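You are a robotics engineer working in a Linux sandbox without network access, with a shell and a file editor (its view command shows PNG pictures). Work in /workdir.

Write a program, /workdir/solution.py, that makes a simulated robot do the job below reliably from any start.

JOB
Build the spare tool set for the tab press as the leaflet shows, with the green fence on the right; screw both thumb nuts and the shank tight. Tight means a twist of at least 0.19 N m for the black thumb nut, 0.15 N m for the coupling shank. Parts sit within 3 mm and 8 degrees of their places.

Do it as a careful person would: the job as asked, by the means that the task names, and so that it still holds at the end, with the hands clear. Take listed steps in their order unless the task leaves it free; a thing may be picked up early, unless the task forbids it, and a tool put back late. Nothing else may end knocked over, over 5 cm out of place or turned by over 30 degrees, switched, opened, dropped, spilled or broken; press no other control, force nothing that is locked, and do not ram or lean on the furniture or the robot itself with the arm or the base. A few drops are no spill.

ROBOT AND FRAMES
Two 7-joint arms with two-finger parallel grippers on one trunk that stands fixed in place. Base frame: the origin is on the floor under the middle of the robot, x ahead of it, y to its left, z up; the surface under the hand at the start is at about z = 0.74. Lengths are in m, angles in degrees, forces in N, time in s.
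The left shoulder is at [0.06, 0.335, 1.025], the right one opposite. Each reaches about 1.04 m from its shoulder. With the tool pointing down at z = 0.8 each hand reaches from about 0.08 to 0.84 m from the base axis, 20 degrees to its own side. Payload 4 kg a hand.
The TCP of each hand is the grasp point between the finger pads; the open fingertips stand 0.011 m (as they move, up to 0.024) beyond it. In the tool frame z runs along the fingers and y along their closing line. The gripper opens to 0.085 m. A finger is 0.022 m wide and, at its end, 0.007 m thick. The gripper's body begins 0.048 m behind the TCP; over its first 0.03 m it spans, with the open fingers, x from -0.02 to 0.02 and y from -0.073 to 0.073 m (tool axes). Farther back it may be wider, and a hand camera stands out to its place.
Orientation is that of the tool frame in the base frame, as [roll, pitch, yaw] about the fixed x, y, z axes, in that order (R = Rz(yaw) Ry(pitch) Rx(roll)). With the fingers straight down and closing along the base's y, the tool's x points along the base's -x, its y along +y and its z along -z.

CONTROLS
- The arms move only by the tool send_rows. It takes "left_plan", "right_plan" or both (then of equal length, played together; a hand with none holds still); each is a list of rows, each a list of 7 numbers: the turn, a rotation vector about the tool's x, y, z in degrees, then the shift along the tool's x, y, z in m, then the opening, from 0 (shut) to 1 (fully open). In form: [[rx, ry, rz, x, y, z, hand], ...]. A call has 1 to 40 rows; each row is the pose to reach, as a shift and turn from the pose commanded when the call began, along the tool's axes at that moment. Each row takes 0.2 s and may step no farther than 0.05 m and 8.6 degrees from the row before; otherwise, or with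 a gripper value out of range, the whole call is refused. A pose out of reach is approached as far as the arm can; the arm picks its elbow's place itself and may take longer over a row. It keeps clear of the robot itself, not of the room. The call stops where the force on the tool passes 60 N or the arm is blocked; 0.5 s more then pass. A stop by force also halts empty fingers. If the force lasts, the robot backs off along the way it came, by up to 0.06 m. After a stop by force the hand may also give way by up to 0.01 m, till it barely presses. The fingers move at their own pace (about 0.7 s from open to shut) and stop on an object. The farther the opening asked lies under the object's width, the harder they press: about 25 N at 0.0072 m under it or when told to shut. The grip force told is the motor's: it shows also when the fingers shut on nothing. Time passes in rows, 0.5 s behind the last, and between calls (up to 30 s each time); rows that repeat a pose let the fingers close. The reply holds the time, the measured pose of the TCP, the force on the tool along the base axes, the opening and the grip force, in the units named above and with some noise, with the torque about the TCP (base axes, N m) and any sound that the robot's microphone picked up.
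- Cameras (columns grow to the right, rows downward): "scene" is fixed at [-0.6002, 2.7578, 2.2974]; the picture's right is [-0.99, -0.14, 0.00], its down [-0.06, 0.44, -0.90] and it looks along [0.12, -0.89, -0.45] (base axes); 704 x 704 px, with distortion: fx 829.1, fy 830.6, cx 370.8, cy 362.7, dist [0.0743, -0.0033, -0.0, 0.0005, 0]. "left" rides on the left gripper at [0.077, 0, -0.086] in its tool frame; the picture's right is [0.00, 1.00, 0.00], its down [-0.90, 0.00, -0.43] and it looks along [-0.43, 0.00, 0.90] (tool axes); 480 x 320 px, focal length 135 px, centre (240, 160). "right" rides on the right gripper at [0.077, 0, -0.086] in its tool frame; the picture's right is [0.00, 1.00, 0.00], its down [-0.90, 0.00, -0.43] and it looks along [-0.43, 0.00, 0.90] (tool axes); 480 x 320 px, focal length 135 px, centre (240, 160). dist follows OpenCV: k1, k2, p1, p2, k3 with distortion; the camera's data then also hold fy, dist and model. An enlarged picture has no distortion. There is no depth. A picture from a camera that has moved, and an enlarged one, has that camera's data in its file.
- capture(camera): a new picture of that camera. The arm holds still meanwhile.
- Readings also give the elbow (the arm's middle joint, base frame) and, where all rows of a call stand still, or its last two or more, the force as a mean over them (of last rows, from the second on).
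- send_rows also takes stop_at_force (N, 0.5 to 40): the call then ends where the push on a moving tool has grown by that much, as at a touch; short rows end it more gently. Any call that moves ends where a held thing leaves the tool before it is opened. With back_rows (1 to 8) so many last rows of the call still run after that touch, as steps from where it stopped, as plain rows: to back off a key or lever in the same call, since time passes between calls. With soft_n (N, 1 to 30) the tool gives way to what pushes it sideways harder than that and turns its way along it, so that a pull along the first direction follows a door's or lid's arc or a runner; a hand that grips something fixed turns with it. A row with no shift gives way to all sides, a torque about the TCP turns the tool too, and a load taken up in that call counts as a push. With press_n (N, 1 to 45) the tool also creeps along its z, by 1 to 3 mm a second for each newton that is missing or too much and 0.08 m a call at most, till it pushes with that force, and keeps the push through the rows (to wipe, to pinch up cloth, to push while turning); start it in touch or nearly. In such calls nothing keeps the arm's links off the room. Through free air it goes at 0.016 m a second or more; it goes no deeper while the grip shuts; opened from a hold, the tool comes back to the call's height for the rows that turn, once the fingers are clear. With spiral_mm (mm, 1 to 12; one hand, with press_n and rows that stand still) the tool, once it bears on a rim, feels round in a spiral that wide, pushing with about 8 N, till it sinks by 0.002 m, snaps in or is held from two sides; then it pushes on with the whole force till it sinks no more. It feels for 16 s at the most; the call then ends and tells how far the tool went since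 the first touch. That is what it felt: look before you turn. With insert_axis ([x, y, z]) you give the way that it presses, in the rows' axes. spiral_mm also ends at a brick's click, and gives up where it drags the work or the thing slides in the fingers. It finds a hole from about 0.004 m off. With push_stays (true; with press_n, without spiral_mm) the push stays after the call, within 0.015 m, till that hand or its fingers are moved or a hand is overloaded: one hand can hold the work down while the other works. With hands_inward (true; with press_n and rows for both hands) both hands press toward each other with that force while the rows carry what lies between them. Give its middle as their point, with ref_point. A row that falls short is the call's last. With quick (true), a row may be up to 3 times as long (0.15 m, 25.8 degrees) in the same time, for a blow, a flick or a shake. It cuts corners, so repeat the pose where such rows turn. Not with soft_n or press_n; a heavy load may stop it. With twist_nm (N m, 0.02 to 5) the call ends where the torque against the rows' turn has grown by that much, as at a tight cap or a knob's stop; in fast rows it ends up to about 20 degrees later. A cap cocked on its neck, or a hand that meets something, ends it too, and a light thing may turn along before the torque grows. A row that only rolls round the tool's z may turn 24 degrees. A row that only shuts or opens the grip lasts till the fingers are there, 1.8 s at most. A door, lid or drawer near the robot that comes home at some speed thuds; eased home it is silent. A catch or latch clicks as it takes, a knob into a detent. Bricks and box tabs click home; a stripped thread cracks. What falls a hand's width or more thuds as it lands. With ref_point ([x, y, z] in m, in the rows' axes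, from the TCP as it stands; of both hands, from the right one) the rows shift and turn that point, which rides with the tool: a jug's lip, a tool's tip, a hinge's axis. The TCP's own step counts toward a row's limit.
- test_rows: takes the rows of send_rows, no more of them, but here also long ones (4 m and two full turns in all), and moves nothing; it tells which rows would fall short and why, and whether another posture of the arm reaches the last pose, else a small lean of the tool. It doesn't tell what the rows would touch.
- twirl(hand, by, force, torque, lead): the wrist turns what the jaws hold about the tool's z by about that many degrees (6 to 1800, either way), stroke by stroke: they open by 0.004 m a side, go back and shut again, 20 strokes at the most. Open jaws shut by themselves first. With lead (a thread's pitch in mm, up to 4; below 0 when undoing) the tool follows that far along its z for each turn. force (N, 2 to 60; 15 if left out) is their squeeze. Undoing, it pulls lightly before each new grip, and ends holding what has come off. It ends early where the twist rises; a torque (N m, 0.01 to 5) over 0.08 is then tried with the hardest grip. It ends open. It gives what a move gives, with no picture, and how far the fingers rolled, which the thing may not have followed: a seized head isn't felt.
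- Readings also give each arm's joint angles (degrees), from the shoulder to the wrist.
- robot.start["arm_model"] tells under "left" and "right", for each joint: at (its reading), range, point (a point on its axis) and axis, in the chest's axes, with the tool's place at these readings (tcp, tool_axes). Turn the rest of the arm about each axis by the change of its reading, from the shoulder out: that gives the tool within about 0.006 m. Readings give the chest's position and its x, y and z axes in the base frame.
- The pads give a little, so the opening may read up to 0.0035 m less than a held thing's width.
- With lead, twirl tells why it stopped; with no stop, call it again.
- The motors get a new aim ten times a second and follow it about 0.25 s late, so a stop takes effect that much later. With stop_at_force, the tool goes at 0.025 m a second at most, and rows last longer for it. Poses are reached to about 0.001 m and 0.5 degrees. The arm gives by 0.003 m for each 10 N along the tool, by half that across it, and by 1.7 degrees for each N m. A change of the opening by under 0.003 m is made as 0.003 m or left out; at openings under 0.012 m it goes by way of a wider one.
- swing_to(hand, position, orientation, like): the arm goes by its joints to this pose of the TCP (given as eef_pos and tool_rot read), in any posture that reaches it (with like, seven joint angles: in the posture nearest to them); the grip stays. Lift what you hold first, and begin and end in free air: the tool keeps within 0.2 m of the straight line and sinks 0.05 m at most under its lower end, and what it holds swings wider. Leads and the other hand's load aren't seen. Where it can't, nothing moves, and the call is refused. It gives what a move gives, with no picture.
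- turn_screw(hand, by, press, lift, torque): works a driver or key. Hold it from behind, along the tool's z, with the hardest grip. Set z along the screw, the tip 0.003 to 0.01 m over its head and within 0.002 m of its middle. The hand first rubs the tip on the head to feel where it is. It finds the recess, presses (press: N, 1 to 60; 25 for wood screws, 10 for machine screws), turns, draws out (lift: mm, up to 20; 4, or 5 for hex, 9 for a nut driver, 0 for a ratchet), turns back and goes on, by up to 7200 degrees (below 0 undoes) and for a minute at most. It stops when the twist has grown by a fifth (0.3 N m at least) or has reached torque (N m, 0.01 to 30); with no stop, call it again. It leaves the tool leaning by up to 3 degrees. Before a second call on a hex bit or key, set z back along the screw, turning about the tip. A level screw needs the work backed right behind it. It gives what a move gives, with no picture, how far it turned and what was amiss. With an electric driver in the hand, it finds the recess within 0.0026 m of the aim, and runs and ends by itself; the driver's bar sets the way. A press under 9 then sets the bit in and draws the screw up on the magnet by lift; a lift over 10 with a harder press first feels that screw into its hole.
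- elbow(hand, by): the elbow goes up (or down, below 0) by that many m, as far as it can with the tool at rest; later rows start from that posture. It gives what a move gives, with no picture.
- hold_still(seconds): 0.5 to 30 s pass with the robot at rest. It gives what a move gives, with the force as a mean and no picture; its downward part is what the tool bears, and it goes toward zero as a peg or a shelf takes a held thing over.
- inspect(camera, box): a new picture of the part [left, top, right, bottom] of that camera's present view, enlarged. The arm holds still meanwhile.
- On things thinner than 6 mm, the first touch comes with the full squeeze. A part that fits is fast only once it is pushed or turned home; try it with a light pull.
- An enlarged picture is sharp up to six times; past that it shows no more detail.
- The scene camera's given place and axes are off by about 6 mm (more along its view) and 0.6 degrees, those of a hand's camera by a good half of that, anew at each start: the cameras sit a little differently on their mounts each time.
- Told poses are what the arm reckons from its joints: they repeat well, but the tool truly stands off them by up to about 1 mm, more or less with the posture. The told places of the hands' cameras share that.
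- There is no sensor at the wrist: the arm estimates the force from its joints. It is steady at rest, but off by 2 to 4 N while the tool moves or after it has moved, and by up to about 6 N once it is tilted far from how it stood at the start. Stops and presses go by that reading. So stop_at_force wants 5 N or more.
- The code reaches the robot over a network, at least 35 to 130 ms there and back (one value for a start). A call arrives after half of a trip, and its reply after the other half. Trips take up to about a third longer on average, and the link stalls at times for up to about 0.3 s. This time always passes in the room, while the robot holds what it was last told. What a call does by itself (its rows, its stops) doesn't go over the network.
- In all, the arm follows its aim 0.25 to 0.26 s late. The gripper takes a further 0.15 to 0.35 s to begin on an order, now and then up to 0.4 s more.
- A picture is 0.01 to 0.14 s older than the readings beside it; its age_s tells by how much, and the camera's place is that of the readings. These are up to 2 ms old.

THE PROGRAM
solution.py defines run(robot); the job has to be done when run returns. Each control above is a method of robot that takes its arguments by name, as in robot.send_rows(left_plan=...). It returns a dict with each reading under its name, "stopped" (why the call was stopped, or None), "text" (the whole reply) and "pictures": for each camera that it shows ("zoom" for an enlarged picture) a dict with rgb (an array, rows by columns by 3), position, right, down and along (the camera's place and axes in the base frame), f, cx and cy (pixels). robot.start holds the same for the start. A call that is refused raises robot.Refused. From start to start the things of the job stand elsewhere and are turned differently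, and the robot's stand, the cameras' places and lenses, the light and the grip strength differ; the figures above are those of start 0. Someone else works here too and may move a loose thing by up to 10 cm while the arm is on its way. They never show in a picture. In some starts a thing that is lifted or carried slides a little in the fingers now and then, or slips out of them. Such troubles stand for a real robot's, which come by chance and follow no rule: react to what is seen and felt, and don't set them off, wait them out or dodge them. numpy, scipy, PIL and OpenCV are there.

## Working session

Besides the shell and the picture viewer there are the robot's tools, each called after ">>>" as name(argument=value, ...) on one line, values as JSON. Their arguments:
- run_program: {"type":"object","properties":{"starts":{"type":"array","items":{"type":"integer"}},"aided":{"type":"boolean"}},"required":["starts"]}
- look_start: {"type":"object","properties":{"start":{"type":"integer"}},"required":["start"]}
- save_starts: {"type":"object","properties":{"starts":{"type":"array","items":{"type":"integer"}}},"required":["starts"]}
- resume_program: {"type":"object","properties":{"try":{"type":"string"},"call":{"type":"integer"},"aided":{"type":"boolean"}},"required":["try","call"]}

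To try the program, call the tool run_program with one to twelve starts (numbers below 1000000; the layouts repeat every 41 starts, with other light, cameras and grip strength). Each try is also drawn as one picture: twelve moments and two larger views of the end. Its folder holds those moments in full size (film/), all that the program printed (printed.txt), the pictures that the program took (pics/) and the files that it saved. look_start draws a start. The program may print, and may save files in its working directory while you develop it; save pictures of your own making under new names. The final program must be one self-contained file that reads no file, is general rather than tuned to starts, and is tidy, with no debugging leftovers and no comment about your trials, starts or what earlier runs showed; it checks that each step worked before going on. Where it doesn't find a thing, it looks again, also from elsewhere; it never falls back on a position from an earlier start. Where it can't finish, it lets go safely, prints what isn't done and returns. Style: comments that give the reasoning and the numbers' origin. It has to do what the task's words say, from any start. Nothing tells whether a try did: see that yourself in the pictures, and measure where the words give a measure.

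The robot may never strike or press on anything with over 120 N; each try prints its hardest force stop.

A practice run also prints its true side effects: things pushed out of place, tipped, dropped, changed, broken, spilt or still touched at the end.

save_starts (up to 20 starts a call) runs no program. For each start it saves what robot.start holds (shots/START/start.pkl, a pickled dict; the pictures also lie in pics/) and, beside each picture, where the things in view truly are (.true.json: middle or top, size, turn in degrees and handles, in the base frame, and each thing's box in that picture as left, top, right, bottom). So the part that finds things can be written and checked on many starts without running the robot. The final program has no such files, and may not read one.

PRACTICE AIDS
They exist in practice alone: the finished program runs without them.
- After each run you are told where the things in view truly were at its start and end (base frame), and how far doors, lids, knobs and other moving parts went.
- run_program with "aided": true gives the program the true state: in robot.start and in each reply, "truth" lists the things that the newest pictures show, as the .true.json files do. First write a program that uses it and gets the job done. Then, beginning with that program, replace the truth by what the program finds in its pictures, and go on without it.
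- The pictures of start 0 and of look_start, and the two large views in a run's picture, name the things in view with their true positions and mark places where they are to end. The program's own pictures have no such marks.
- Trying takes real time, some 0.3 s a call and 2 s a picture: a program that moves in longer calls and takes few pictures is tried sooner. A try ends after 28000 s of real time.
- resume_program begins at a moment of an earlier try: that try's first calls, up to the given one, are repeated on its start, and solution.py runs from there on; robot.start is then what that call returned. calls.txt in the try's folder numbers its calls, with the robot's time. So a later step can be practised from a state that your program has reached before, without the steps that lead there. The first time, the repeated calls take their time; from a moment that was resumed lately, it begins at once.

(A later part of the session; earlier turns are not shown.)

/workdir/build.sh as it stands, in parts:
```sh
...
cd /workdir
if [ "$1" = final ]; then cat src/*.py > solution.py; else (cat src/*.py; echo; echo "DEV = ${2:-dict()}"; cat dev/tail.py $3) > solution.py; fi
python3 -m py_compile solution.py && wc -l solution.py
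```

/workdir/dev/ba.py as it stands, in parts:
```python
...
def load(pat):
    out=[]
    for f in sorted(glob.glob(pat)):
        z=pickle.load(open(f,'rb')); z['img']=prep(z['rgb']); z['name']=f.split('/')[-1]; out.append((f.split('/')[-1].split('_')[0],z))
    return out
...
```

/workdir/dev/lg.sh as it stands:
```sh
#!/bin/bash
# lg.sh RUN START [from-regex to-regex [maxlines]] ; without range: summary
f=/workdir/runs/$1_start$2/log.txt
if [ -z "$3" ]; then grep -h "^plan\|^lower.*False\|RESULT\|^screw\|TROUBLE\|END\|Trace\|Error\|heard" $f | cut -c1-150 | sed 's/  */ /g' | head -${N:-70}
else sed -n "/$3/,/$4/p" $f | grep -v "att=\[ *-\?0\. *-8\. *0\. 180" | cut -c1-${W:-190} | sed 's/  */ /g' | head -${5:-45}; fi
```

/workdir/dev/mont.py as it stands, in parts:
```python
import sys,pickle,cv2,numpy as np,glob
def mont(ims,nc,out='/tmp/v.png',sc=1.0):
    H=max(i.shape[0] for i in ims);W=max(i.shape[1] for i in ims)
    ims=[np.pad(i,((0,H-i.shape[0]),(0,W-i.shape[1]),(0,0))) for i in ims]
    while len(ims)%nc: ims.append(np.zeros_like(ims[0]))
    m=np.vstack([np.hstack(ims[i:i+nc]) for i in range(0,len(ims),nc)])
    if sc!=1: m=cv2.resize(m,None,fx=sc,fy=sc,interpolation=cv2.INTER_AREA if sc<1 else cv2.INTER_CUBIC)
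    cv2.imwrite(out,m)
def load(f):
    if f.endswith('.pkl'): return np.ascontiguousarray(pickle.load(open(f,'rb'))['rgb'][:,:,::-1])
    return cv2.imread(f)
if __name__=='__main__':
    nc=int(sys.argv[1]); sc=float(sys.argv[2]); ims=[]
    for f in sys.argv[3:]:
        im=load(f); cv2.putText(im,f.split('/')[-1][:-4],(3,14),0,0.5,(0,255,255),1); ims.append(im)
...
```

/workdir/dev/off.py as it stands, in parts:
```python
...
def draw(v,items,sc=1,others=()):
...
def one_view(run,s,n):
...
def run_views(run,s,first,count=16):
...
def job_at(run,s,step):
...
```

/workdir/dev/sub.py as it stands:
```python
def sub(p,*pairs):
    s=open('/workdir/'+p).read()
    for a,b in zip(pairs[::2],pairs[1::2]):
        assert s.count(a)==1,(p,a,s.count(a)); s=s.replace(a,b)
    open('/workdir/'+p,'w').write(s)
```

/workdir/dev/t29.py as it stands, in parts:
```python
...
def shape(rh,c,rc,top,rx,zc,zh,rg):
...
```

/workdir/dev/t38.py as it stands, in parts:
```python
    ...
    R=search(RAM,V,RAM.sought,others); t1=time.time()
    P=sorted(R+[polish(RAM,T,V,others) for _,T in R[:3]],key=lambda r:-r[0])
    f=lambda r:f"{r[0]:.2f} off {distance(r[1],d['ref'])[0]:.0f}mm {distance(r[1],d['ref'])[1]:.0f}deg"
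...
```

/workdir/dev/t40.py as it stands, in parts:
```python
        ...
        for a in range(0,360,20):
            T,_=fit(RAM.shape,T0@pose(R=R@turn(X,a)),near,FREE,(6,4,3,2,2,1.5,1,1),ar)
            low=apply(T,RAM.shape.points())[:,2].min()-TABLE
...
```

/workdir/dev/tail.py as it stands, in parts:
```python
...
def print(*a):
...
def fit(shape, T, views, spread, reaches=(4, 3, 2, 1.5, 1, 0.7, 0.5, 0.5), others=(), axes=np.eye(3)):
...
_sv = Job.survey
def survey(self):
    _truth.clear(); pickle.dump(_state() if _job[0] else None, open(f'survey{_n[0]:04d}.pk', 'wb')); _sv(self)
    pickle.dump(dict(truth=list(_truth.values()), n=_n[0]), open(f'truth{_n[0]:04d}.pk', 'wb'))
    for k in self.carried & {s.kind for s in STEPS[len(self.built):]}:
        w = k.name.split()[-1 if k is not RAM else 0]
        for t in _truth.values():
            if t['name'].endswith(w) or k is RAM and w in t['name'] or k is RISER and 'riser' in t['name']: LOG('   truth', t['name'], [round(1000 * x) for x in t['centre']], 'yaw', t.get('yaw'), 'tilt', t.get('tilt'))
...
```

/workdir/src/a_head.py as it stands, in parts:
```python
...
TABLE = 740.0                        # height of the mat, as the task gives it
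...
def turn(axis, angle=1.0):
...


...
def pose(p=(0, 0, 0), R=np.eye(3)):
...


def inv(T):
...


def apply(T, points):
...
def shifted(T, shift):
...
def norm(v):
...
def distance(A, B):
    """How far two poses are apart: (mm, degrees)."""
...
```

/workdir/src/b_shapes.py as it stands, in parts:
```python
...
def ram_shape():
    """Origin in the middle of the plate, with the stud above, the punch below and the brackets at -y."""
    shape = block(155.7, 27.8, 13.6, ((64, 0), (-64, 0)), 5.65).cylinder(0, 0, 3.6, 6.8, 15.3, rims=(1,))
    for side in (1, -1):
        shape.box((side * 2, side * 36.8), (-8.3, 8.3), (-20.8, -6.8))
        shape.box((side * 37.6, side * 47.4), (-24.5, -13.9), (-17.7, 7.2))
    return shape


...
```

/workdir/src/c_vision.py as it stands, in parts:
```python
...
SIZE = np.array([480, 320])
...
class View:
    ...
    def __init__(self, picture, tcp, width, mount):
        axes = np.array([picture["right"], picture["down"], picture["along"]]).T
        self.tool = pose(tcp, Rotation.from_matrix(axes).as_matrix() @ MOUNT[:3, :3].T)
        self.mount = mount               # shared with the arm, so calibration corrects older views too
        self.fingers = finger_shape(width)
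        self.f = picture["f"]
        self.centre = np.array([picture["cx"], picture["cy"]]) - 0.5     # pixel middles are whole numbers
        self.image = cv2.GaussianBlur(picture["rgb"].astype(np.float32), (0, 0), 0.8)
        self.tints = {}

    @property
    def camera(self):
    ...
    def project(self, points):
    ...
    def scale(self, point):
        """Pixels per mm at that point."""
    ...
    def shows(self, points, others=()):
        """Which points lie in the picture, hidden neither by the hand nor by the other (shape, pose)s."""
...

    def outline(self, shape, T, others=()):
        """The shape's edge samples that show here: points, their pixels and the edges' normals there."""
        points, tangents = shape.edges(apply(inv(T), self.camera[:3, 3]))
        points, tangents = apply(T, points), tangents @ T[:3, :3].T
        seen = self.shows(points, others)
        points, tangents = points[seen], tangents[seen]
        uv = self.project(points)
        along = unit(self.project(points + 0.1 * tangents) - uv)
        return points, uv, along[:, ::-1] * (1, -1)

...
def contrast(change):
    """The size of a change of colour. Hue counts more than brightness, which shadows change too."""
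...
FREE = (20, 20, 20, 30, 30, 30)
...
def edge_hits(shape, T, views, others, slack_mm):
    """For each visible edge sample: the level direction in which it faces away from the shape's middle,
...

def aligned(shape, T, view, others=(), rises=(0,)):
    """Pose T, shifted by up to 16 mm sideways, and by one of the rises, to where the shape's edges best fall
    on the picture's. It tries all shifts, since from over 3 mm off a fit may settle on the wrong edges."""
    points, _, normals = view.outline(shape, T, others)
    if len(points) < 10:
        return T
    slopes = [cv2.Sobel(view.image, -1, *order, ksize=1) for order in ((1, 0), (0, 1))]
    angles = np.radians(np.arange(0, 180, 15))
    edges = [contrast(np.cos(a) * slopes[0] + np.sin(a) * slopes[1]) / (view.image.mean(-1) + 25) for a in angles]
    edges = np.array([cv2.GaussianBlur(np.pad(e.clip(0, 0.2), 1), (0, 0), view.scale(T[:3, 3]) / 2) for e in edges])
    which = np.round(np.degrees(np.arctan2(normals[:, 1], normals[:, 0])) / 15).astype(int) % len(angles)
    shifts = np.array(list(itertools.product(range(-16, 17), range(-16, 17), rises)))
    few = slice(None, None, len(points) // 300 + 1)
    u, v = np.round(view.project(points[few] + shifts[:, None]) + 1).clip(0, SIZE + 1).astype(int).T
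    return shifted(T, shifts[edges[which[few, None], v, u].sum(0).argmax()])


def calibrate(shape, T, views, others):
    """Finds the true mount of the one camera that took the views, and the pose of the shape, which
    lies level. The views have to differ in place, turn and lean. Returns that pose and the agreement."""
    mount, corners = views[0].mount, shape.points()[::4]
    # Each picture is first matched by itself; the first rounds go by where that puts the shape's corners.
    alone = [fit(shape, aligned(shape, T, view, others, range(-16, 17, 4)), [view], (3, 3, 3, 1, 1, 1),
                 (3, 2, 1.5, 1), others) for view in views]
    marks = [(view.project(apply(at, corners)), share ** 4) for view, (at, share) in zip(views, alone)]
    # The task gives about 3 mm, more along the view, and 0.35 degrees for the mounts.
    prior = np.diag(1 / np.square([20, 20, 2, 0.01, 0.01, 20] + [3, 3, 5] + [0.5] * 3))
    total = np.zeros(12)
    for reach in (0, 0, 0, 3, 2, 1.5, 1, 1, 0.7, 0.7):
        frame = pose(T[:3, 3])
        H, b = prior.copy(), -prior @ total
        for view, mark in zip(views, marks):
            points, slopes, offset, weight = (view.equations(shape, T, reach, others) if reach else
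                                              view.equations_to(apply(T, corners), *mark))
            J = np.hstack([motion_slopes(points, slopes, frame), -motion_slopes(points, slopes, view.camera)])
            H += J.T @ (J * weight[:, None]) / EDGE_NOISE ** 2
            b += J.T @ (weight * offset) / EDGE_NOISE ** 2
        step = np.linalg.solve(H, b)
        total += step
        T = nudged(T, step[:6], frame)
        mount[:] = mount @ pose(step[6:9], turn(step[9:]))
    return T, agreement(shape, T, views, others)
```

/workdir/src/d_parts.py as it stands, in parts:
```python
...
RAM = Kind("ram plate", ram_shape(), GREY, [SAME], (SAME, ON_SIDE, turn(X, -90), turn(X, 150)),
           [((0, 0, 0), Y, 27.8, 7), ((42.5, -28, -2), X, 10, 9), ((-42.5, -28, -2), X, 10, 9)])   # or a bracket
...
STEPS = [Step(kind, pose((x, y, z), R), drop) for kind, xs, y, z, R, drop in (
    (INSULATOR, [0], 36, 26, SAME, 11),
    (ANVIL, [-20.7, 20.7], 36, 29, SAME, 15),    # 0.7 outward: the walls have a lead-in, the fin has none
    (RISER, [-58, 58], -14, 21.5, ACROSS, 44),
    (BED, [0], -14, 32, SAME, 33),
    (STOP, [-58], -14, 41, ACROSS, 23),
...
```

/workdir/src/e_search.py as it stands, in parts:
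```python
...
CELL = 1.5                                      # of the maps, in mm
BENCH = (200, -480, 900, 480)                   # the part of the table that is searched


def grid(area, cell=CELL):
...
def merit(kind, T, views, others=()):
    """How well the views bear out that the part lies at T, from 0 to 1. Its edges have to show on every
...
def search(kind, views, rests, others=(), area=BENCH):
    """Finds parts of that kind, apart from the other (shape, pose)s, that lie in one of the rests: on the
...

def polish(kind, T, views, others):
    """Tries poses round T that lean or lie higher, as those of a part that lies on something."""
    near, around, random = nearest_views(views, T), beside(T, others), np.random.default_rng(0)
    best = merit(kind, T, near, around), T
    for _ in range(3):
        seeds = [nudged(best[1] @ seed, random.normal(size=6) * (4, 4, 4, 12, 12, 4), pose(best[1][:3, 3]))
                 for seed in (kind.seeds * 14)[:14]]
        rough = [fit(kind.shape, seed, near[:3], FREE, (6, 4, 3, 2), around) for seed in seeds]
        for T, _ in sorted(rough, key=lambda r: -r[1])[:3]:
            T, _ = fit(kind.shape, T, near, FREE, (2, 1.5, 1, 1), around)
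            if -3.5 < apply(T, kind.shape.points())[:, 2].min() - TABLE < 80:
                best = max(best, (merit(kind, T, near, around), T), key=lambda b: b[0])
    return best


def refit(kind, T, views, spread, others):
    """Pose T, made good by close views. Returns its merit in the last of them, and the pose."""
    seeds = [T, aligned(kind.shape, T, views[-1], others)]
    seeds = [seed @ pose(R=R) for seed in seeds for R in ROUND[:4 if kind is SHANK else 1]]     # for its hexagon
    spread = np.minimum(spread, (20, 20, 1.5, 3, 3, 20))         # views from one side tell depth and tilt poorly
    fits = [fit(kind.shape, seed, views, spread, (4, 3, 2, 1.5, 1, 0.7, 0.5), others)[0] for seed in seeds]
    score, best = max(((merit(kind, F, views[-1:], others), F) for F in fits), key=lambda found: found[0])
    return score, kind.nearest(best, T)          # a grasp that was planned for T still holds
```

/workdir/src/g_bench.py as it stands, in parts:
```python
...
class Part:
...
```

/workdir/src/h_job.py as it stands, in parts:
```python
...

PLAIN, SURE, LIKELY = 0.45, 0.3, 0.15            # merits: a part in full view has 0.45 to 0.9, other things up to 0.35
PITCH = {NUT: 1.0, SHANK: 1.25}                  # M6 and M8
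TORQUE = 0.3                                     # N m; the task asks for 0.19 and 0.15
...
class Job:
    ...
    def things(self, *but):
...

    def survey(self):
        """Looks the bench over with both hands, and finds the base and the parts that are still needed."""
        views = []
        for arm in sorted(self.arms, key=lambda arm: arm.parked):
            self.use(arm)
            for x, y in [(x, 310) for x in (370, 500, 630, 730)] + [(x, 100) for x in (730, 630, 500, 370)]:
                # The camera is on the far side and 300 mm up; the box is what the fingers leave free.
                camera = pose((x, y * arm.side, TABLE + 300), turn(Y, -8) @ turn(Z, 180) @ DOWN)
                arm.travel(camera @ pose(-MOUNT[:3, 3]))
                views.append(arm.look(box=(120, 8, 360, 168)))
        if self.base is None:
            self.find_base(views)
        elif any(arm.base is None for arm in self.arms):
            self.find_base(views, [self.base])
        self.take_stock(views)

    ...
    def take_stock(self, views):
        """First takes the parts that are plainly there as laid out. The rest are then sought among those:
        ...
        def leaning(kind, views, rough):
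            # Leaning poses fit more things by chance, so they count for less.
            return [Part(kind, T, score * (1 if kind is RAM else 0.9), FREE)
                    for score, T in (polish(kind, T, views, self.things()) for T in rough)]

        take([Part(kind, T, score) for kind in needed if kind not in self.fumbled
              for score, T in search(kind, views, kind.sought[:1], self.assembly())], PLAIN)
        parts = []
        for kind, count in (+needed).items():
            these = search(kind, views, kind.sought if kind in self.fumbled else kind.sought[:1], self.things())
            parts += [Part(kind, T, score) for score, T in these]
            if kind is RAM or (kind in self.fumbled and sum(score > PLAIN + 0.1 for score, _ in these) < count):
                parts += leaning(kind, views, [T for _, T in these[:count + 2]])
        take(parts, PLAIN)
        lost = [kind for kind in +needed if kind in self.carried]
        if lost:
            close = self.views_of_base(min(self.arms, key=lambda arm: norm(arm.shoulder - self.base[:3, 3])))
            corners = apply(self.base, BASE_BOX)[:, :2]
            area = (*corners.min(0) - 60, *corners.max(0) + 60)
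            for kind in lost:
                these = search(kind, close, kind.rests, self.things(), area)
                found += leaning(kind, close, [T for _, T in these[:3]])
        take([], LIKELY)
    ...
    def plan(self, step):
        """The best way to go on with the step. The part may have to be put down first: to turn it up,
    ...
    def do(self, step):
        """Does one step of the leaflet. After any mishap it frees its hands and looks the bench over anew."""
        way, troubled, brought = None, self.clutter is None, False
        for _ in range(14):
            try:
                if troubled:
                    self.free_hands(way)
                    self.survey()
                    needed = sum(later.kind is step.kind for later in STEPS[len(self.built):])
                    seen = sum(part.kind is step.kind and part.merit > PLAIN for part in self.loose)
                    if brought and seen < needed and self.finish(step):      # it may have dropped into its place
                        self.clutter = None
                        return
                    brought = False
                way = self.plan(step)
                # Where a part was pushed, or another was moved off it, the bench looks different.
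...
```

```bash
cd /workdir/dev; export OMP_NUM_THREADS=1 OPENBLAS_NUM_THREADS=1; grep -n "aligned(" ../src/*.py; python3 - <<'E'
from sub import sub
s=open('/workdir/src/c_vision.py').read()
old=s[s.index('def aligned('):s.index('def calibrate(')]
new='''def aligned(shape, T, views, others=(), reach=16, rises=(0,)):
    """Pose T, shifted by up to `reach` mm sideways, and by one of the rises, to where the shape's edges best fall
    on the pictures'. It tries all shifts, since from over 3 mm off a fit may settle on the wrong edges."""
    shifts = np.array(list(itertools.product(range(-reach, reach + 1), range(-reach, reach + 1), rises)))
    scores = -1e-6 * norm(shifts)
    for view in views:
        points, _, normals = view.outline(shape, T, others)
        if len(points) >= 10:
            edges = view.edge_maps(round(2 * view.scale(T[:3, 3])) / 4)          # blurred by half a mm
            which = np.round(np.degrees(np.arctan2(normals[:, 1], normals[:, 0])) / 15).astype(int) % len(edges)
            few = slice(None, None, len(points) * len(views) // 300 + 1)
            u, v = np.round(view.project(points[few] + shifts[:, None]) + 1).clip(0, SIZE + 1).astype(int).T
            scores += edges[which[few, None], v, u].sum(0) * few.step
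    return shifted(T, shifts[scores.argmax()])


'''
sub('src/c_vision.py',old,new,
'''        self.tints = {}
''','''        self.tints, self.edges = {}, {}
''',
'''    def outline(self, shape, T, others=()):''','''    def edge_maps(self, blur):
        """For every 15th degree, a picture (with a blank border) of how much the colour changes that way."""
        if blur not in self.edges:
            slopes = [cv2.Sobel(self.image, -1, *order, ksize=1) for order in ((1, 0), (0, 1))]
            changes = [contrast(np.cos(a) * slopes[0] + np.sin(a) * slopes[1]) / (self.image.mean(-1) + 25)
                       for a in np.radians(np.arange(0, 180, 15))]
            self.edges[blur] = np.array([cv2.GaussianBlur(np.pad(change.clip(0, 0.2), 1), (0, 0), max(blur, 0.25))
                                         for change in changes])
        return self.edges[blur]

    def outline(self, shape, T, others=()):''',
'aligned(shape, T, view, others, range(-16, 17, 4))','aligned(shape, T, [view], others, rises=range(-16, 17, 4))')
sub('src/e_search.py','aligned(kind.shape, T, views[-1], others)','aligned(kind.shape, T, views[-1:], others)')
E
sed -i 's/T,_=fit(RAM.shape,T0@pose(R=R@turn(X,a)),near,FREE,(6,4,3,2,2,1.5,1,1),ar)/T,_=fit(RAM.shape,aligned(RAM.shape,T0@pose(R=R@turn(X,a)),near,ar,7,range(-10,11,2)),near,FREE,(3,2,2,1.5,1,1),ar)/' t40.py
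(python3 t40.py "i%2==0" > /tmp/a.txt &  python3 t40.py "i%2==1" > /tmp/b.txt; wait); sort /tmp/a.txt /tmp/b.txt
```

```text
../src/c_vision.py:201:def aligned(shape, T, view, others=(), rises=(0,)):
../src/c_vision.py:223:    alone = [fit(shape, aligned(shape, T, view, others, range(-16, 17, 4)), [view], (3, 3, 3, 1, 1, 1),
../src/e_search.py:151:    seeds = [T, aligned(kind.shape, T, views[-1], others)]
021 42 1 32 0.64/0.56(180)  381.78/318.93(180)  256.38/201.48(180)  0.70/0.60(180) 5s
021 43 1 28 0.61/0.61(10)  367.58/294.92(180)  240.38/183.32(180)  0.67/0.64(10) 4s
021 44 2 21 0.60/0.50(180)  255.91/207.88(180)  139.81/102.47(180)  0.64/0.55(180) 4s
021 45 2 25 0.66/0.57(180)  328.74/295.83(180)  230.04/196.63(180)  0.73/0.61(180) 4s
021 47 1 28 0.64/0.56(180)  279.18/223.45(180)  177.18/134.35(180)  0.69/0.61(180) 4s
021 49 1 32 0.58/0.58(12)  330.72/272.03(180)  221.97/179.48(180)  0.68/0.63(180) 4s
021 51 1 26 0.62/0.45(180)  252.41/210.65(180)  145.61/108.95(180)  0.64/0.55(12) 4s
021 52 2 33 0.62/0.56(180)  351.53/291.77(180)  241.43/193.37(180)  0.71/0.62(180) 5s
021 54 2 24 0.61/0.55(180)  645.53/572.71(180)  408.53/359.75(180)  0.70/0.65(180) 6s
021 55 2 27 0.62/0.64(180)  254.57/224.82(180)  139.82/126.57(180)  0.66/0.68(180) 4s
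021 56 2 31 0.71/0.52(180)  340.60/287.64(180)  232.90/188.94(180)  0.73/0.60(180) 4s
021 57 2 31 0.56/0.51(180)  305.63/271.18(180)  199.73/173.23(180)  0.67/0.61(180) 4s
022 20 1 34 0.63/0.54(10)  333.41/243.77(180)  217.31/145.07(180)  0.67/0.64(10) 4s
022 21 2 32 0.64/0.61(180)  606.18/528.67(180)  386.28/327.07(180)  0.68/0.65(180) 6s
022 22 2 30 0.71/0.54(180)  363.67/300.55(180)  255.97/202.00(180)  0.76/0.61(180) 3s
022 23 2 23 0.70/0.60(180)  733.76/634.63(180)  505.91/411.28(180)  0.75/0.63(180) 6s
022 24 1 25 0.66/0.60(180)  321.05/254.08(180)  223.55/168.13(180)  0.73/0.64(180) 3s
022 25 0 10 0.00/0.42(180)  0.00/392.57(180)  0.00/129.47(180)  0.00/0.52(180) 5s
022 26 2 21 0.66/0.49(180)  290.88/246.50(180)  191.13/140.90(180)  0.71/0.54(180) 3s
022 27 0 13 0.00/0.44(180)  0.00/193.16(180)  0.00/38.81(180)  0.00/0.49(180) 3s
022 28 0 14 0.00/0.43(180)  0.00/217.66(180)  0.00/63.91(180)  0.00/0.48(180) 3s
022 29 1 17 0.52/0.53(9)  380.12/277.54(9)  212.57/121.69(9)  0.61/0.56(9) 5s
022 30 2 29 0.68/0.61(180)  627.80/516.23(180)  430.40/338.93(180)  0.75/0.66(180) 7s
```

```bash
cd /workdir; grep -n "merit v.*ram plate\|=== .*ram plate\|see_held.*ram" runs/022_start29/log.txt | cut -c1-170; cd dev; cat > t41.py <<'E'
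from off import *
L=open('/workdir/runs/022_start29/log.txt').read()
ns=[int(n) for n in re.findall(r'merit v(\d+) ram plate',L)][:4]
ims=[cv2.resize(np.ascontiguousarray(one_view('022',29,n).rgb[:,:,::-1]),None,fx=1.4,fy=1.4,interpolation=cv2.INTER_CUBIC) for n in ns]
cv2.imwrite('/tmp/v.png',np.vstack([np.hstack(ims[:2]),np.hstack(ims[2:4])]))
E
python3 t41.py
```

```text
705:plan [1s] === 14 ram plate c6.7 aside=1 from [696.  64. 755.] r [ 11. -58.   0. 191.] w10 skew 0 to [465. -30. 772.] [-26.  15.   0. 240.]
707:    merit v540 ram plate 0.37 at [696.1  65.5 755.9] up 90 moved 2.1
710:    merit v543 ram plate 0.34 at [696.   65.4 755.4] up 90 moved 0.5
719:see_held [1s] ram plate vs guess (tool axes) [-1.08  0.85  2.24] [-0.9  -0.38  0.14] True
724:plan [1s] === 14 ram plate c0.6 aside=0 from [410. -40. 761.] r [ -0.  -0.   0. 150.] w28 skew 0 to [507.  94. 825.] [ -0.   0.   0. 182.]
726:    merit v555 ram plate 0.64 at [412.  -38.7 760.9] up 0 moved 2.4
729:    merit v558 ram plate 0.52 at [411.8 -38.8 760.9] up 1 moved 0.2
738:see_held [1s] ram plate vs guess (tool axes) [-0.24  0.01 -0.02] [-0.01 -0.01  0.09] True
748:    merit v572 ram plate 0.55 at [506.7  94.4 807.4] up 0
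```

View /tmp/v.png

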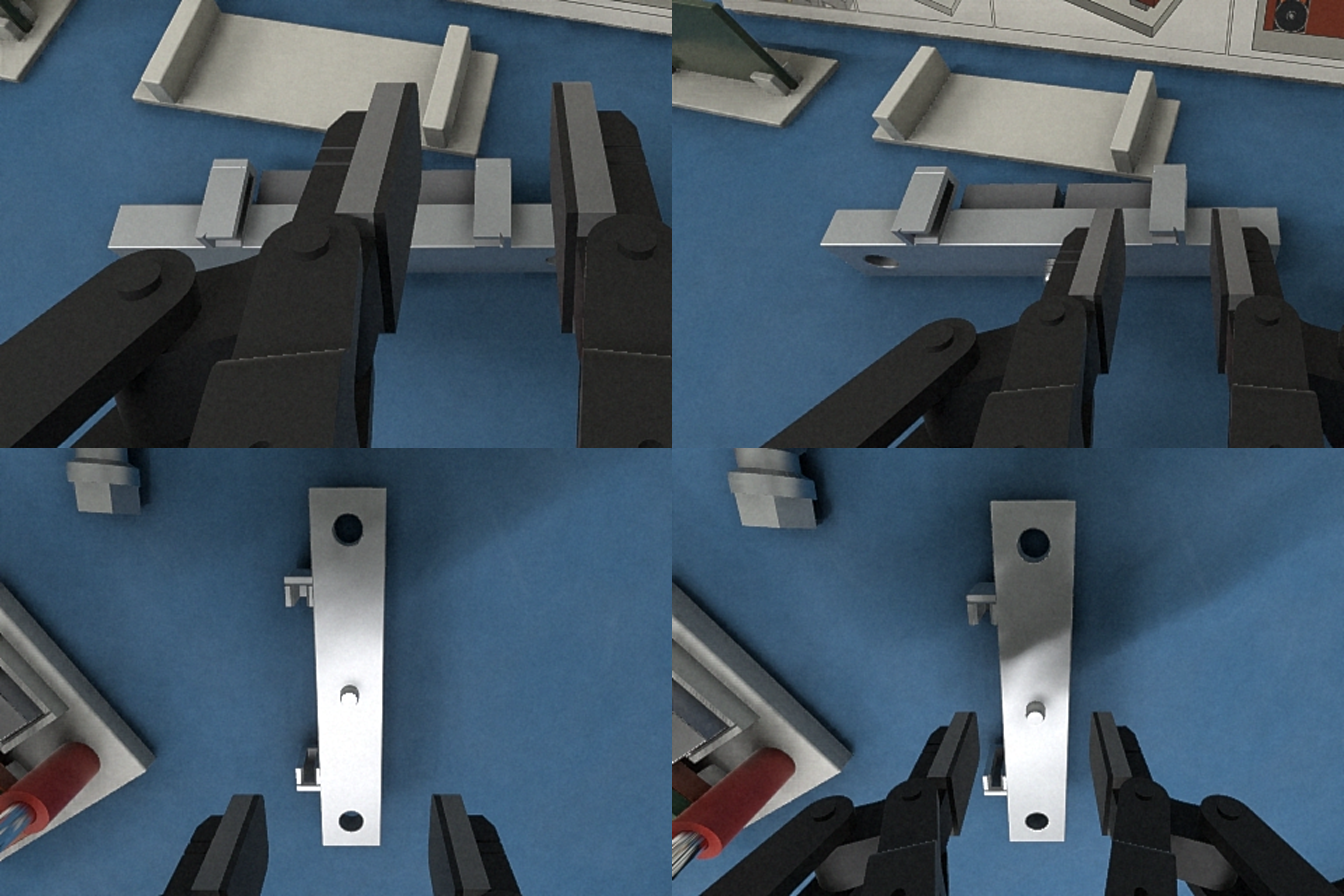

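```bash
cd /workdir/dev; cat > t42.py <<'E'
from off import *
C=[]
for s in (20,21,22,23,25,26,28,29,30):
    d=f'/workdir/runs/022_start{s}'; st=pickle.load(open(d+'/state15.pk','rb')); T=st['base']@STEPS[14].place
    for f in glob.glob(d+'/v*.pkl'):
        n=int(re.findall(r'v(\d+)',f)[-1])
        if n<st['n']: continue
        v=one_view('022',s,n); c=apply(inv(T),v.camera[:3,3]); p=apply(T,np.array([(20,8,-18.),(-20,8,-18)]))
        if v.shows(p,[(RAM.shape,shifted(T,0*Z))][:0]).all() and c[1]>0: C.append((np.degrees(np.arctan2(c[2],c[1])),s,n,c.round(),T))
C.sort(key=lambda c:c[0]); print([c[:4] for c in C[:6]])
ims=[]
for a,s,n,c,T in C[:2]:
    v=one_view('022',s,n); im=draw(v,[(RAM.shape,T)],3); raw=cv2.resize(np.ascontiguousarray(v.rgb[:,:,::-1]),None,fx=3,fy=3,interpolation=cv2.INTER_CUBIC); u=tuple(map(float,v.project(T[:3,3])*3))
    ims.append(np.hstack([cv2.getRectSubPix(i,(640,420),u) for i in (raw,im)]))
cv2.imwrite('/tmp/v.png',np.vstack(ims))
E
python3 t42.py
```

```text
[(np.float64(63.09716548228495), 29, 600, array([-21.,  75., 147.])), (np.float64(64.49586347286613), 28, 671, array([ 41.,  74., 154.])), (np.float64(65.06216065820087), 23, 476, array([ 39.,  68., 147.])), (np.float64(65.45506070150293), 22, 734, array([ 34.,  64., 140.])), (np.float64(69.58306000366758), 23, 484, array([ 40.,  70., 187.])), (np.float64(69.58783655879529), 23, 483, array([ 40.,  70., 187.]))]
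```

View /tmp/v.png

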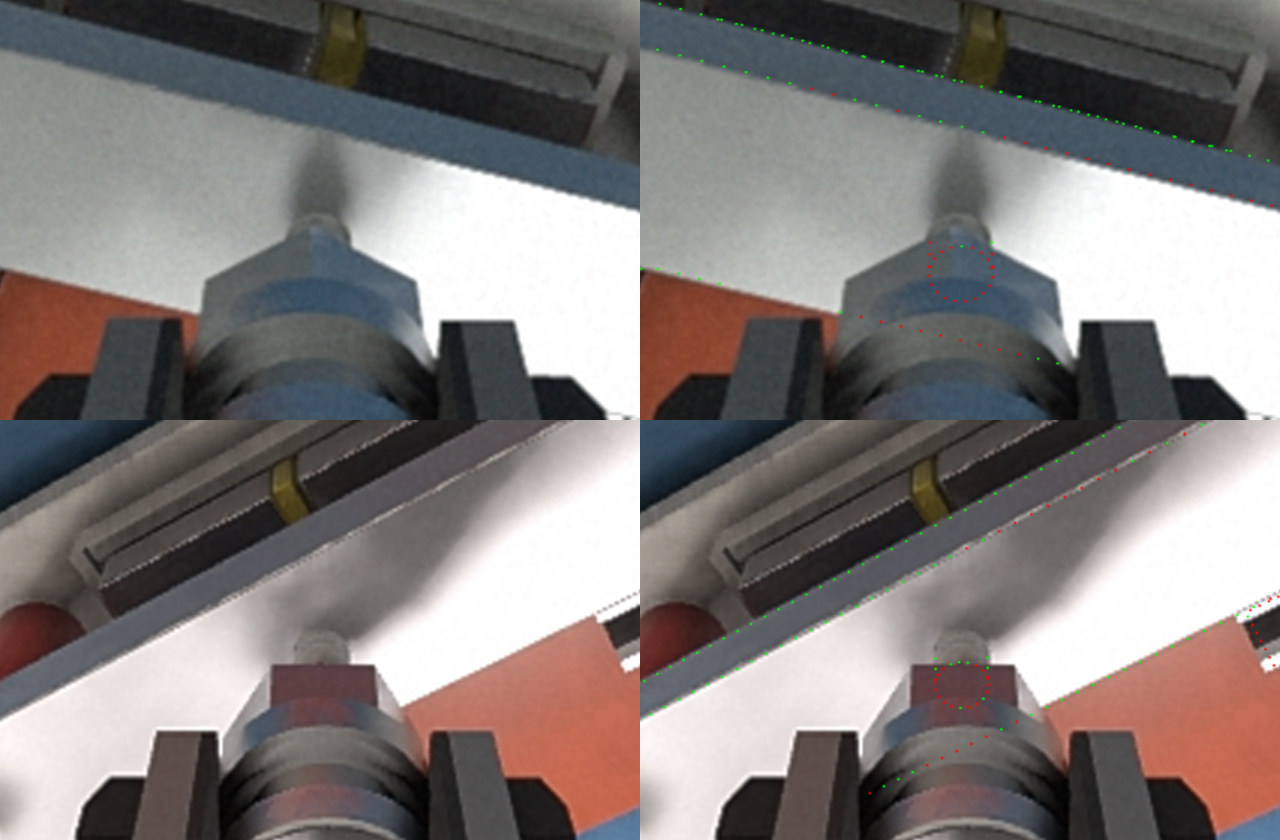

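```bash
cd /workdir/dev; export OMP_NUM_THREADS=1 OPENBLAS_NUM_THREADS=1; python3 - <<'E'
from sub import sub
sub('src/b_shapes.py','(-8.3, 8.3), (-20.8, -6.8)','(-8.3, 0), (-20.8, -6.8)')
sub('src/e_search.py',
'''            if -3.5 < apply(T, kind.shape.points())[:, 2].min() - TABLE < 80:
                best = max(best, (merit(kind, T, near, around), T), key=lambda b: b[0])
    return best
''','''            if can_lie(kind, T):
                best = max(best, (merit(kind, T, near, around), T), key=lambda b: b[0])
    return rolled_right(best[1], near, around) if kind is RAM else best


def rolled_right(T, views, others):
    """The ram's plate fits in many rolls, and end for end. The true pose is the one that explains the most:
    a wrong one hides its brackets. Returns the merit and that pose."""
    for _ in range(2):
        seeds = [aligned(RAM.shape, T @ pose(R=R @ turn(X, roll)), views, others, 7, range(-10, 11, 2))
                 for R in HALF_TURN for roll in range(0, 360, 20)]
        fits = [fit(RAM.shape, seed, views, FREE, (3, 2, 2, 1.5, 1, 1), others)[0] for seed in seeds]
        T = max([F for F in [T] + fits if can_lie(RAM, F)] or [T],
                key=lambda F: (edge_hits(RAM.shape, F, views, others, 0.6)[1] - 0.35).sum())     # 0.35 hit by chance
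    return merit(RAM, T, views, others), T
''',
'''def polish(kind, T, views, others):''','''def can_lie(kind, T):
    """Whether the part would be neither in the table nor in the air."""
    return -3.5 < apply(T, kind.shape.points())[:, 2].min() - TABLE < 80


def polish(kind, T, views, others):''')
s=open('/workdir/dev/t38.py').read()
s=s.replace("P=sorted(R+[polish(RAM,T,V,others) for _,T in R[:3]],key=lambda r:-r[0])","""U=[]
    for _,T in R:
        if all(distance(T,u)[0]>30 for u in U): U.append(T)
    P=sorted([polish(RAM,T,V,others) for T in U[:3]],key=lambda r:-r[0])""").replace("f'| {t1","[round(p[0],2) for p in P[1:]],f'| {t1")
open('/workdir/dev/t38.py','w').write(s)
E
(timeout 560 python3 t38.py "i%2==0" > /tmp/a.txt &  timeout 560 python3 t38.py "i%2==1" > /tmp/b.txt; wait); sort /tmp/a.txt /tmp/b.txt
```

```text
021 42 ref 0.65 | search 0.65 off 0mm 0deg | polished 0.65 off 0mm 0deg [0.19, 0.18] | 18+21s 
021 43 ref 0.61 | search 0.58 off 2mm 10deg | polished 0.62 off 0mm 0deg [0.26, 0.15] | 18+17s 
021 44 ref 0.55 | search 0.40 off 5mm 7deg | polished 0.54 off 0mm 1deg [0.25, 0.19] | 17+19s 
021 45 ref 0.66 | search 0.66 off 0mm 0deg | polished 0.66 off 0mm 1deg [0.28, 0.22] | 18+22s 
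021 47 ref 0.64 | search 0.54 off 4mm 21deg | polished 0.64 off 0mm 0deg [0.23, 0.17] | 16+20s 
021 49 ref 0.53 | search 0.58 off 1mm 1deg | polished 0.58 off 1mm 1deg [0.33, 0.21] | 16+18s 
021 51 ref 0.60 | search 0.61 off 0mm 1deg | polished 0.61 off 0mm 1deg [0.2, 0.18] | 17+22s 
021 52 ref 0.62 | search 0.64 off 0mm 0deg | polished 0.63 off 0mm 0deg [0.34, 0.2] | 16+20s 
021 54 ref 0.61 | search 0.61 off 0mm 0deg | polished 0.62 off 0mm 0deg [0.24, 0.16] | 15+29s 
021 55 ref 0.61 | search 0.64 off 0mm 180deg | polished 0.62 off 0mm 1deg [0.27, 0.15] | 16+19s 
021 56 ref 0.70 | search 0.70 off 0mm 0deg | polished 0.72 off 0mm 1deg [0.29, 0.1] | 16+22s 
021 57 ref 0.53 | search 0.56 off 0mm 1deg | polished 0.56 off 0mm 1deg [0.2, 0.12] | 16+23s 
022 20 ref 0.61 | search 0.45 off 4mm 33deg | polished 0.62 off 0mm 0deg [0.2, 0.2] | 16+20s 
022 21 ref 0.64 | search 0.63 off 0mm 0deg | polished 0.63 off 0mm 0deg [0.31, 0.24] | 18+23s 
022 22 ref 0.70 | search 0.71 off 0mm 0deg | polished 0.70 off 0mm 0deg [0.28, 0.24] | 16+21s 
022 23 ref 0.70 | search 0.70 off 0mm 0deg | polished 0.70 off 0mm 0deg [0.22, 0.14] | 18+26s 
022 24 ref 0.66 | search 0.44 off 6mm 26deg | polished 0.66 off 0mm 0deg [0.32, 0.2] | 17+20s 
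022 25 ref 0.57 | search 0.58 off 0mm 0deg | polished 0.58 off 0mm 0deg [0.38, 0.1] | 16+24s 
022 26 ref 0.67 | search 0.65 off 1mm 2deg | polished 0.67 off 1mm 2deg [0.26, 0.22] | 16+21s 
022 27 ref 0.64 | search 0.65 off 0mm 0deg | polished 0.65 off 0mm 0deg [0.29, 0.23] | 17+22s 
022 28 ref 0.65 | search 0.73 off 0mm 180deg | polished 0.65 off 0mm 0deg [0.23, 0.13] | 16+18s 
022 29 ref 0.54 | search 0.56 off 0mm 0deg | polished 0.56 off 0mm 0deg [0.32, 0.28] | 17+21s 
022 30 ref 0.68 | search 0.67 off 0mm 0deg | polished 0.68 off 0mm 0deg [0.27, 0.19] | 18+24s 
```

```bash
cd /workdir/dev; export OMP_NUM_THREADS=1 OPENBLAS_NUM_THREADS=1; python3 - <<'E'
from sub import sub
sub('src/h_job.py',
'''            # Leaning poses fit more things by chance, so they count for less.
            return [Part(kind, T, score * (1 if kind is RAM else 0.9), FREE)
                    for score, T in (polish(kind, T, views, self.things()) for T in rough)]
''','''            # Leaning poses fit more things by chance, so they count for less.
            return [Part(kind, T, score * (1 if kind is RAM else 0.9), FREE)
                    for score, T in (polish(kind, T, views, self.things()) for T in rough)]

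        def find_ram(rough):
            # The search only finds its place; junk may score more than the ram in a wrong roll.
            tried = []
            for T in rough:
                if len(tried) < 4 and all(distance(T, part.T)[0] > 30 or part.merit < PLAIN and len(tried) < 2 for part in tried):
                    tried += leaning(RAM, views, [T])
''')
E
git -C /workdir status 2>/dev/null | head -1; cp ../src_old5/h_job.py ../src/h_job.py; python3 - <<'E'
from sub import sub
sub('src/h_job.py',
'''            # Leaning poses fit more things by chance, so they count for less.
            return [Part(kind, T, score * (1 if kind is RAM else 0.9), FREE)
                    for score, T in (polish(kind, T, views, self.things()) for T in rough)]
''','''            # Leaning poses fit more things by chance, so they count for less.
            return [Part(kind, T, 0.9 * score, FREE) for score, T in (polish(kind, T, views, self.things()) for T in rough)]
''',
'''            these = search(kind, views, kind.sought if kind in self.fumbled else kind.sought[:1], self.things())
            parts += [Part(kind, T, score) for score, T in these]
            if kind is RAM or (kind in self.fumbled and sum(score > PLAIN + 0.1 for score, _ in these) < count):
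''','''            these = search(kind, views, kind.sought if kind in self.fumbled else kind.sought[:1], self.things())
            if kind is RAM:
                these = ram_poses([T for _, T in these], views, self.things())
            parts += [Part(kind, T, score) for score, T in these]
            if kind in self.fumbled - {RAM} and sum(score > PLAIN + 0.1 for score, _ in these) < count:
''',
'''    def survey(self):
        """Looks the bench over with both hands, and finds the base and the parts that are still needed."""
        views = []
''','''    def survey(self, attempt):
        """Looks the bench over with both hands, from other places at each attempt, and finds the base and
        the parts that are still needed."""
        views, aside = [], (0, 45, -45)[attempt % 3]
''',
'camera = pose((x, y * arm.side, TABLE + 300)','camera = pose((x, (y + aside) * arm.side, TABLE + 300)',
'''        way, troubled, brought = None, self.clutter is None, False
''','''        way, troubled, brought, attempts = None, self.clutter is None, False, itertools.count()
''','self.survey()','self.survey(next(attempts))')
sub('src/e_search.py',
'''def refit(kind, T, views, spread, others):''','''def ram_poses(rough, views, others):
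    """The (merit, pose)s that the rough poses of the ram lead to. In a wrong roll it may score less than
    other things do, so up to four places are tried, till one is plain."""
    found = []
    for T in rough:
        if len(found) < 4 and all(score < PLAIN + 0.05 and distance(T, other)[0] > 30 for score, other in found):
            found.append(polish(RAM, T, views, others))
    return found


def refit(kind, T, views, spread, others):''',
'''BENCH = (200, -480, 900, 480)                   # the part of the table that is searched
''','''BENCH = (200, -480, 900, 480)                   # the part of the table that is searched
PLAIN, SURE, LIKELY = 0.45, 0.3, 0.15           # merits: a part in full view has 0.45 to 0.9, other things up to 0.35
''')
sub('src/h_job.py','''PLAIN, SURE, LIKELY = 0.45, 0.3, 0.15            # merits: a part in full view has 0.45 to 0.9, other things up to 0.35
''','')
sub('dev/tail.py','def survey(self):','def survey(self, attempt):','_sv(self)','_sv(self, attempt)')
E
grep -ln "survey()" *.py; cat > t43.py <<'E'
from off import *
run=sys.argv[1]
for s in map(int,sys.argv[2:]):
  V=run_views(run,s,0); j=job_at(run,s,1); j.built=[]; j.carried=set(); t=time.time(); j.take_stock(V); out=[f'{s}: stock {time.time()-t:.0f}s n={len(j.loose)} min {min(p.merit for p in j.loose):.2f}']
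  for step in STEPS:
    for k in range(5):
      try: r=j.plan(step)
      except Trouble as e: out.append(str(e)); j.built.append(step); break
      if r.aside or r.cost>7: out.append(f'{len(j.built)} {r.part.kind.name[-5:]} c{r.cost:.0f}'+('D' if r.grasp.pinch is None else 'a'*r.aside+f' w{r.grasp.pinch.width:.0f} sk{distance(r.grasp.tool,r.grasp.settled)[1]:.0f}'))
      if r.grasp.pinch is None: r.part.T=r.goal@inv(r.grasp.tool)
      elif r.aside: r.part.T=r.goal@inv(r.grasp.settled); j.carried.add(r.part.kind)
      else: j.loose.remove(r.part); j.built.append(step); break
    else: j.built.append(step); out.append('LOOP')
  print('; '.join(out),f'{time.time()-t:.0f}s',flush=True)
E
(timeout 560 python3 t43.py 022 27 20 22 25 29 > /tmp/a.txt &  timeout 560 python3 t43.py 022 24 21 23 26 28 30 > /tmp/b.txt; wait); sort /tmp/a.txt /tmp/b.txt
```

```text
20: stock 43s n=17 min 0.54; 5 bed c8a w58 sk0; 9 clamp c4a w19 sk0; 11 b nut c4a w25 sk0; 14 plate c4a w10 sk0; 15 shank c7a w25 sk0 81s
21: stock 54s n=17 min 0.39; 5 plate c3a w10 sk0; 15 shank c7a w25 sk0 95s
22: stock 45s n=17 min 0.52; 9 clamp c6a w50 sk0; 11 b nut c4a w25 sk0; 15 shank c8a w25 sk0 91s
23: stock 61s n=17 min 0.40; 4 r bar c7a w52 sk0; 15 shank c22a w25 sk0; 15 shank c8a w25 sk0 100s
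24: stock 45s n=17 min 0.50; 0 lator c5a w23 sk0; 5 bed c8a w58 sk0; 11 b nut c4a w25 sk0; 13 leeve c3a w20 sk0; 14 plate c4a w10 sk0; 15 shank c8a w25 sk0; 16 guard c7a w4 sk0 97s
25: stock 51s n=17 min 0.51; 0 lator c4a w4 sk0; 5 bed c9a w58 sk0; 11 b nut c4a w25 sk0; 14 plate c4a w10 sk0; 15 shank c7a w25 sk0 95s
26: stock 45s n=17 min 0.44; 2 anvil c4a w23 sk0; 5 plate c8a w10 sk0; 6  stop c7 w25 sk0; 15 shank c8a w25 sk0 90s
27: stock 44s n=17 min 0.54; 0 lator c4a w4 sk0; 5 plate c5a w10 sk0; 5 bed c10a w58 sk0; 15 shank c22a w25 sk0; 15 shank c7a w25 sk0; 16 guard c10 w4 sk12 82s
28: stock 40s n=17 min 0.50; 5 plate c5a w10 sk0; 12 leeve c3a w20 sk0; 15 shank c8a w25 sk0 90s
29: stock 52s n=17 min 0.38; 5 plate c7a w10 sk0; 5 bed c3D; 11 b nut c4a w25 sk0; 15 shank c7a w25 sk0 88s
```

```bash
cd /workdir; grep -H "=== .*ram plate.*w10\|TROUBLE.*ram plate" runs/02[12]_start*/log.txt | grep -v start24 | sed 's/runs.//; s/.log.txt//; s/  */ /g' | cut -c1-175; W=150 dev/lg.sh 022 22 'STEP 2' 'TROUBLE' 16
```

```text
021_start42:plan [1s] === 5 ram plate c3.4 aside=1 from [ 772. -102. 769.] r [-12. -12. 0. 315.] w10 skew 0 to [348. -8. 774.] [-15. 0. 0. 270.]
021_start43:plan [4s] === 14 ram plate c5.9 aside=1 from [809. 5. 767.] l [ -0. -26. 0. 180.] w10 skew 0 to [511. 9. 774.] [-13. -7. 0. 120.]
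021_start45:plan [1s] === 5 ram plate c3.7 aside=1 from [741. -31. 762.] r [ 0. -16. 0. 181.] w10 skew 0 to [369. -9. 774.] [ -7. -13. 0. 150.]
021_start49:plan [1s] === 14 ram plate c4.7 aside=1 from [808. 78. 767.] l [ -1. -16. 0. 179.] w10 skew 0 to [401. 21. 774.] [ 7. -13. 0. 210.]
021_start51:plan [1s] === 5 ram plate c3.7 aside=1 from [764. -23. 763.] r [ -9. -21. 0. 330.] w10 skew 0 to [326. 3. 774.] [ 0. 15. -0. 180.]
021_start51:TROUBLE approach the fingers met something on their way to the ram plate
021_start51:plan [1s] === 5 ram plate c4.0 aside=1 from [764. -22. 763.] r [ -1. -8. 0. 150.] w10 skew 0 to [378. -82. 775.] [ 0. -0. 0. 180.]
021_start54:plan [3s] === 5 ram plate c3.1 aside=1 from [702. 195. 760.] l [ 4. -13. 0. 196.] w10 skew 0 to [367. 69. 775.] [ 0. -0. 0. 30.]
021_start57:plan [3s] === 5 ram plate c4.0 aside=1 from [776. 30. 768.] l [ 3. -17. 0. 11.] w10 skew 0 to [389. 91. 774.] [ 13. 7. -0. 120.]
022_start20:plan [1s] === 14 ram plate c4.2 aside=1 from [796. -48. 767.] r [ 1. -17. 0. 174.] w10 skew 0 to [409. -29. 774.] [ -7. -13. 0. 150.]
022_start20:TROUBLE approach the fingers met something on their way to the ram plate
022_start20:plan [1s] === 14 ram plate c5.6 aside=1 from [798. -48. 770.] r [ -2. -8. 0. 174.] w10 skew 0 to [365. -3. 775.] [ 0. -0. 0. 150.]
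022_start20:TROUBLE approach the fingers met something on their way to the ram plate
022_start20:plan [1s] === 14 ram plate c31.1 aside=1 from [799. -47. 766.] r [ -2. -24. 0. 174.] w10 skew 0 to [389. -9. 770.] [ 13. 7. -0. 300.]
022_start20:TROUBLE approach the ram plate isn't seen where it was
022_start20:plan [1s] === 14 ram plate c6.9 aside=1 from [801. -45. 763.] r [ -2. -22. 0. 174.] w10 skew 0 to [361. -1. 774.] [ -7. -13. 0. 150.]
022_start21:plan [2s] === 5 ram plate c3.0 aside=1 from [729. 139. 769.] l [ -0. -1. 0. 154.] w10 skew 0 to [382. 43. 775.] [ 0. -0. 0. 180.]
022_start22:plan [3s] === 2 ram plate c4.3 aside=1 from [747. 52. 768.] l [ -0. -1. 0. 177.] w10 skew 0 to [302. 63. 775.] [ 0. -0. 0. 180.]
022_start22:TROUBLE approach the fingers met something on their way to the ram plate
022_start22:plan [3s] === 2 ram plate c4.3 aside=1 from [747. 52. 768.] l [ -1. -16. 0. 177.] w10 skew 0 to [443. -73. 774.] [-13. 7. 0. 60.]
022_start25:plan [2s] === 14 ram plate c3.8 aside=1 from [736. 126. 754.] l [ 5. -13. 0. 198.] w10 skew 0 to [426. 42. 772.] [ 0. 30. -0. 180.]
022_start26:plan [1s] === 5 ram plate c7.8 aside=1 from [721. 43. 765.] l [ 2. -13. 0. 211.] w10 skew 0 to [389. -31. 774.] [ 7. -13. 0. 210.]
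022_start28:plan [1s] === 5 ram plate c4.8 aside=1 from [753. 26. 755.] l [ -0. -29. 0. 179.] w10 skew 0 to [369. 31. 774.] [ 13. 7. -0. 120.]
022_start29:plan [1s] === 14 ram plate c6.7 aside=1 from [696. 64. 755.] r [ 11. -58. 0. 191.] w10 skew 0 to [465. -30. 772.] [-26. 15. 0. 240.]
STEP 2 after call 181
plan [3s] === 2 ram plate c4.3 aside=1 from [747. 52. 768.] l [ -0. -1. 0. 177.] w10 skew 0 to [302. 63. 775.] [ 0. -0. 0. 180.]
 #182 t=401.5 (4.0s) r 6 p=[577.7 76.8 961.4] att=[ 0. 0. -0. 272.] w=53.2 F=[-0.9, -0.9, 0.3] Mz=-0.07 
 #183 t=405.6 (4.8s) r swing_to p=[ 329.7 -520.3 1000. ] att=[ -0. -0. 0. 160.] w=53.2 F=[-1.9, 0.0, 0.3] Mz=0.01 
 #184 t=410.6 (5.4s) l 19 p=[720.1 95.1 889.2] att=[ -0. -1. 0. 177.] w=23.5 F=[-1.0, -0.4, 0.1] Mz=-0.01 
 merit v185 ram plate 0.67 at [746.8 52.2 767.8] up 1 moved 0.3
 #186 t=412.1 (1.4s) l 2 p=[720.4 96.6 890. ] att=[ -0. -1. 0. 177.] w=23.5 F=[-0.4, -0.8, 0.1] Mz=-0.12 
 #187 t=415.9 (4.2s) l 16 {'stop_at_force': 10} p=[720.4 96.5 810.4] att=[ -1. -1. 0. 177.] w=23.5 F=[0.0, -0.9, 1.0] Mz=-0.11 
 merit v188 ram plate 0.62 at [746.9 52.1 768. ] up 1 moved 0.2
 #189 t=417.4 (1.3s) l 2 p=[720.6 96.3 811.2] att=[ -0. -0. 0. 177.] w=23.5 F=[-0.6, -1.1, 1.4] Mz=-0.16 
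 #190 t=419.4 (2.4s) l 7 {'stop_at_force': 10} p=[721.3 96. 784.4] att=[ -0. -0. 0. 177.] w=23.5 F=[-1.3, 0.0, 5.1] Mz=-0.06 
 #191 t=420.4 (1.1s) l 2 p=[721.3 96. 806.8] att=[ -0. -0. 0. 177.] w=23.5 F=[-1.0, -0.6, 1.0] Mz=-0.27 
TROUBLE approach the fingers met something on their way to the ram plate
```

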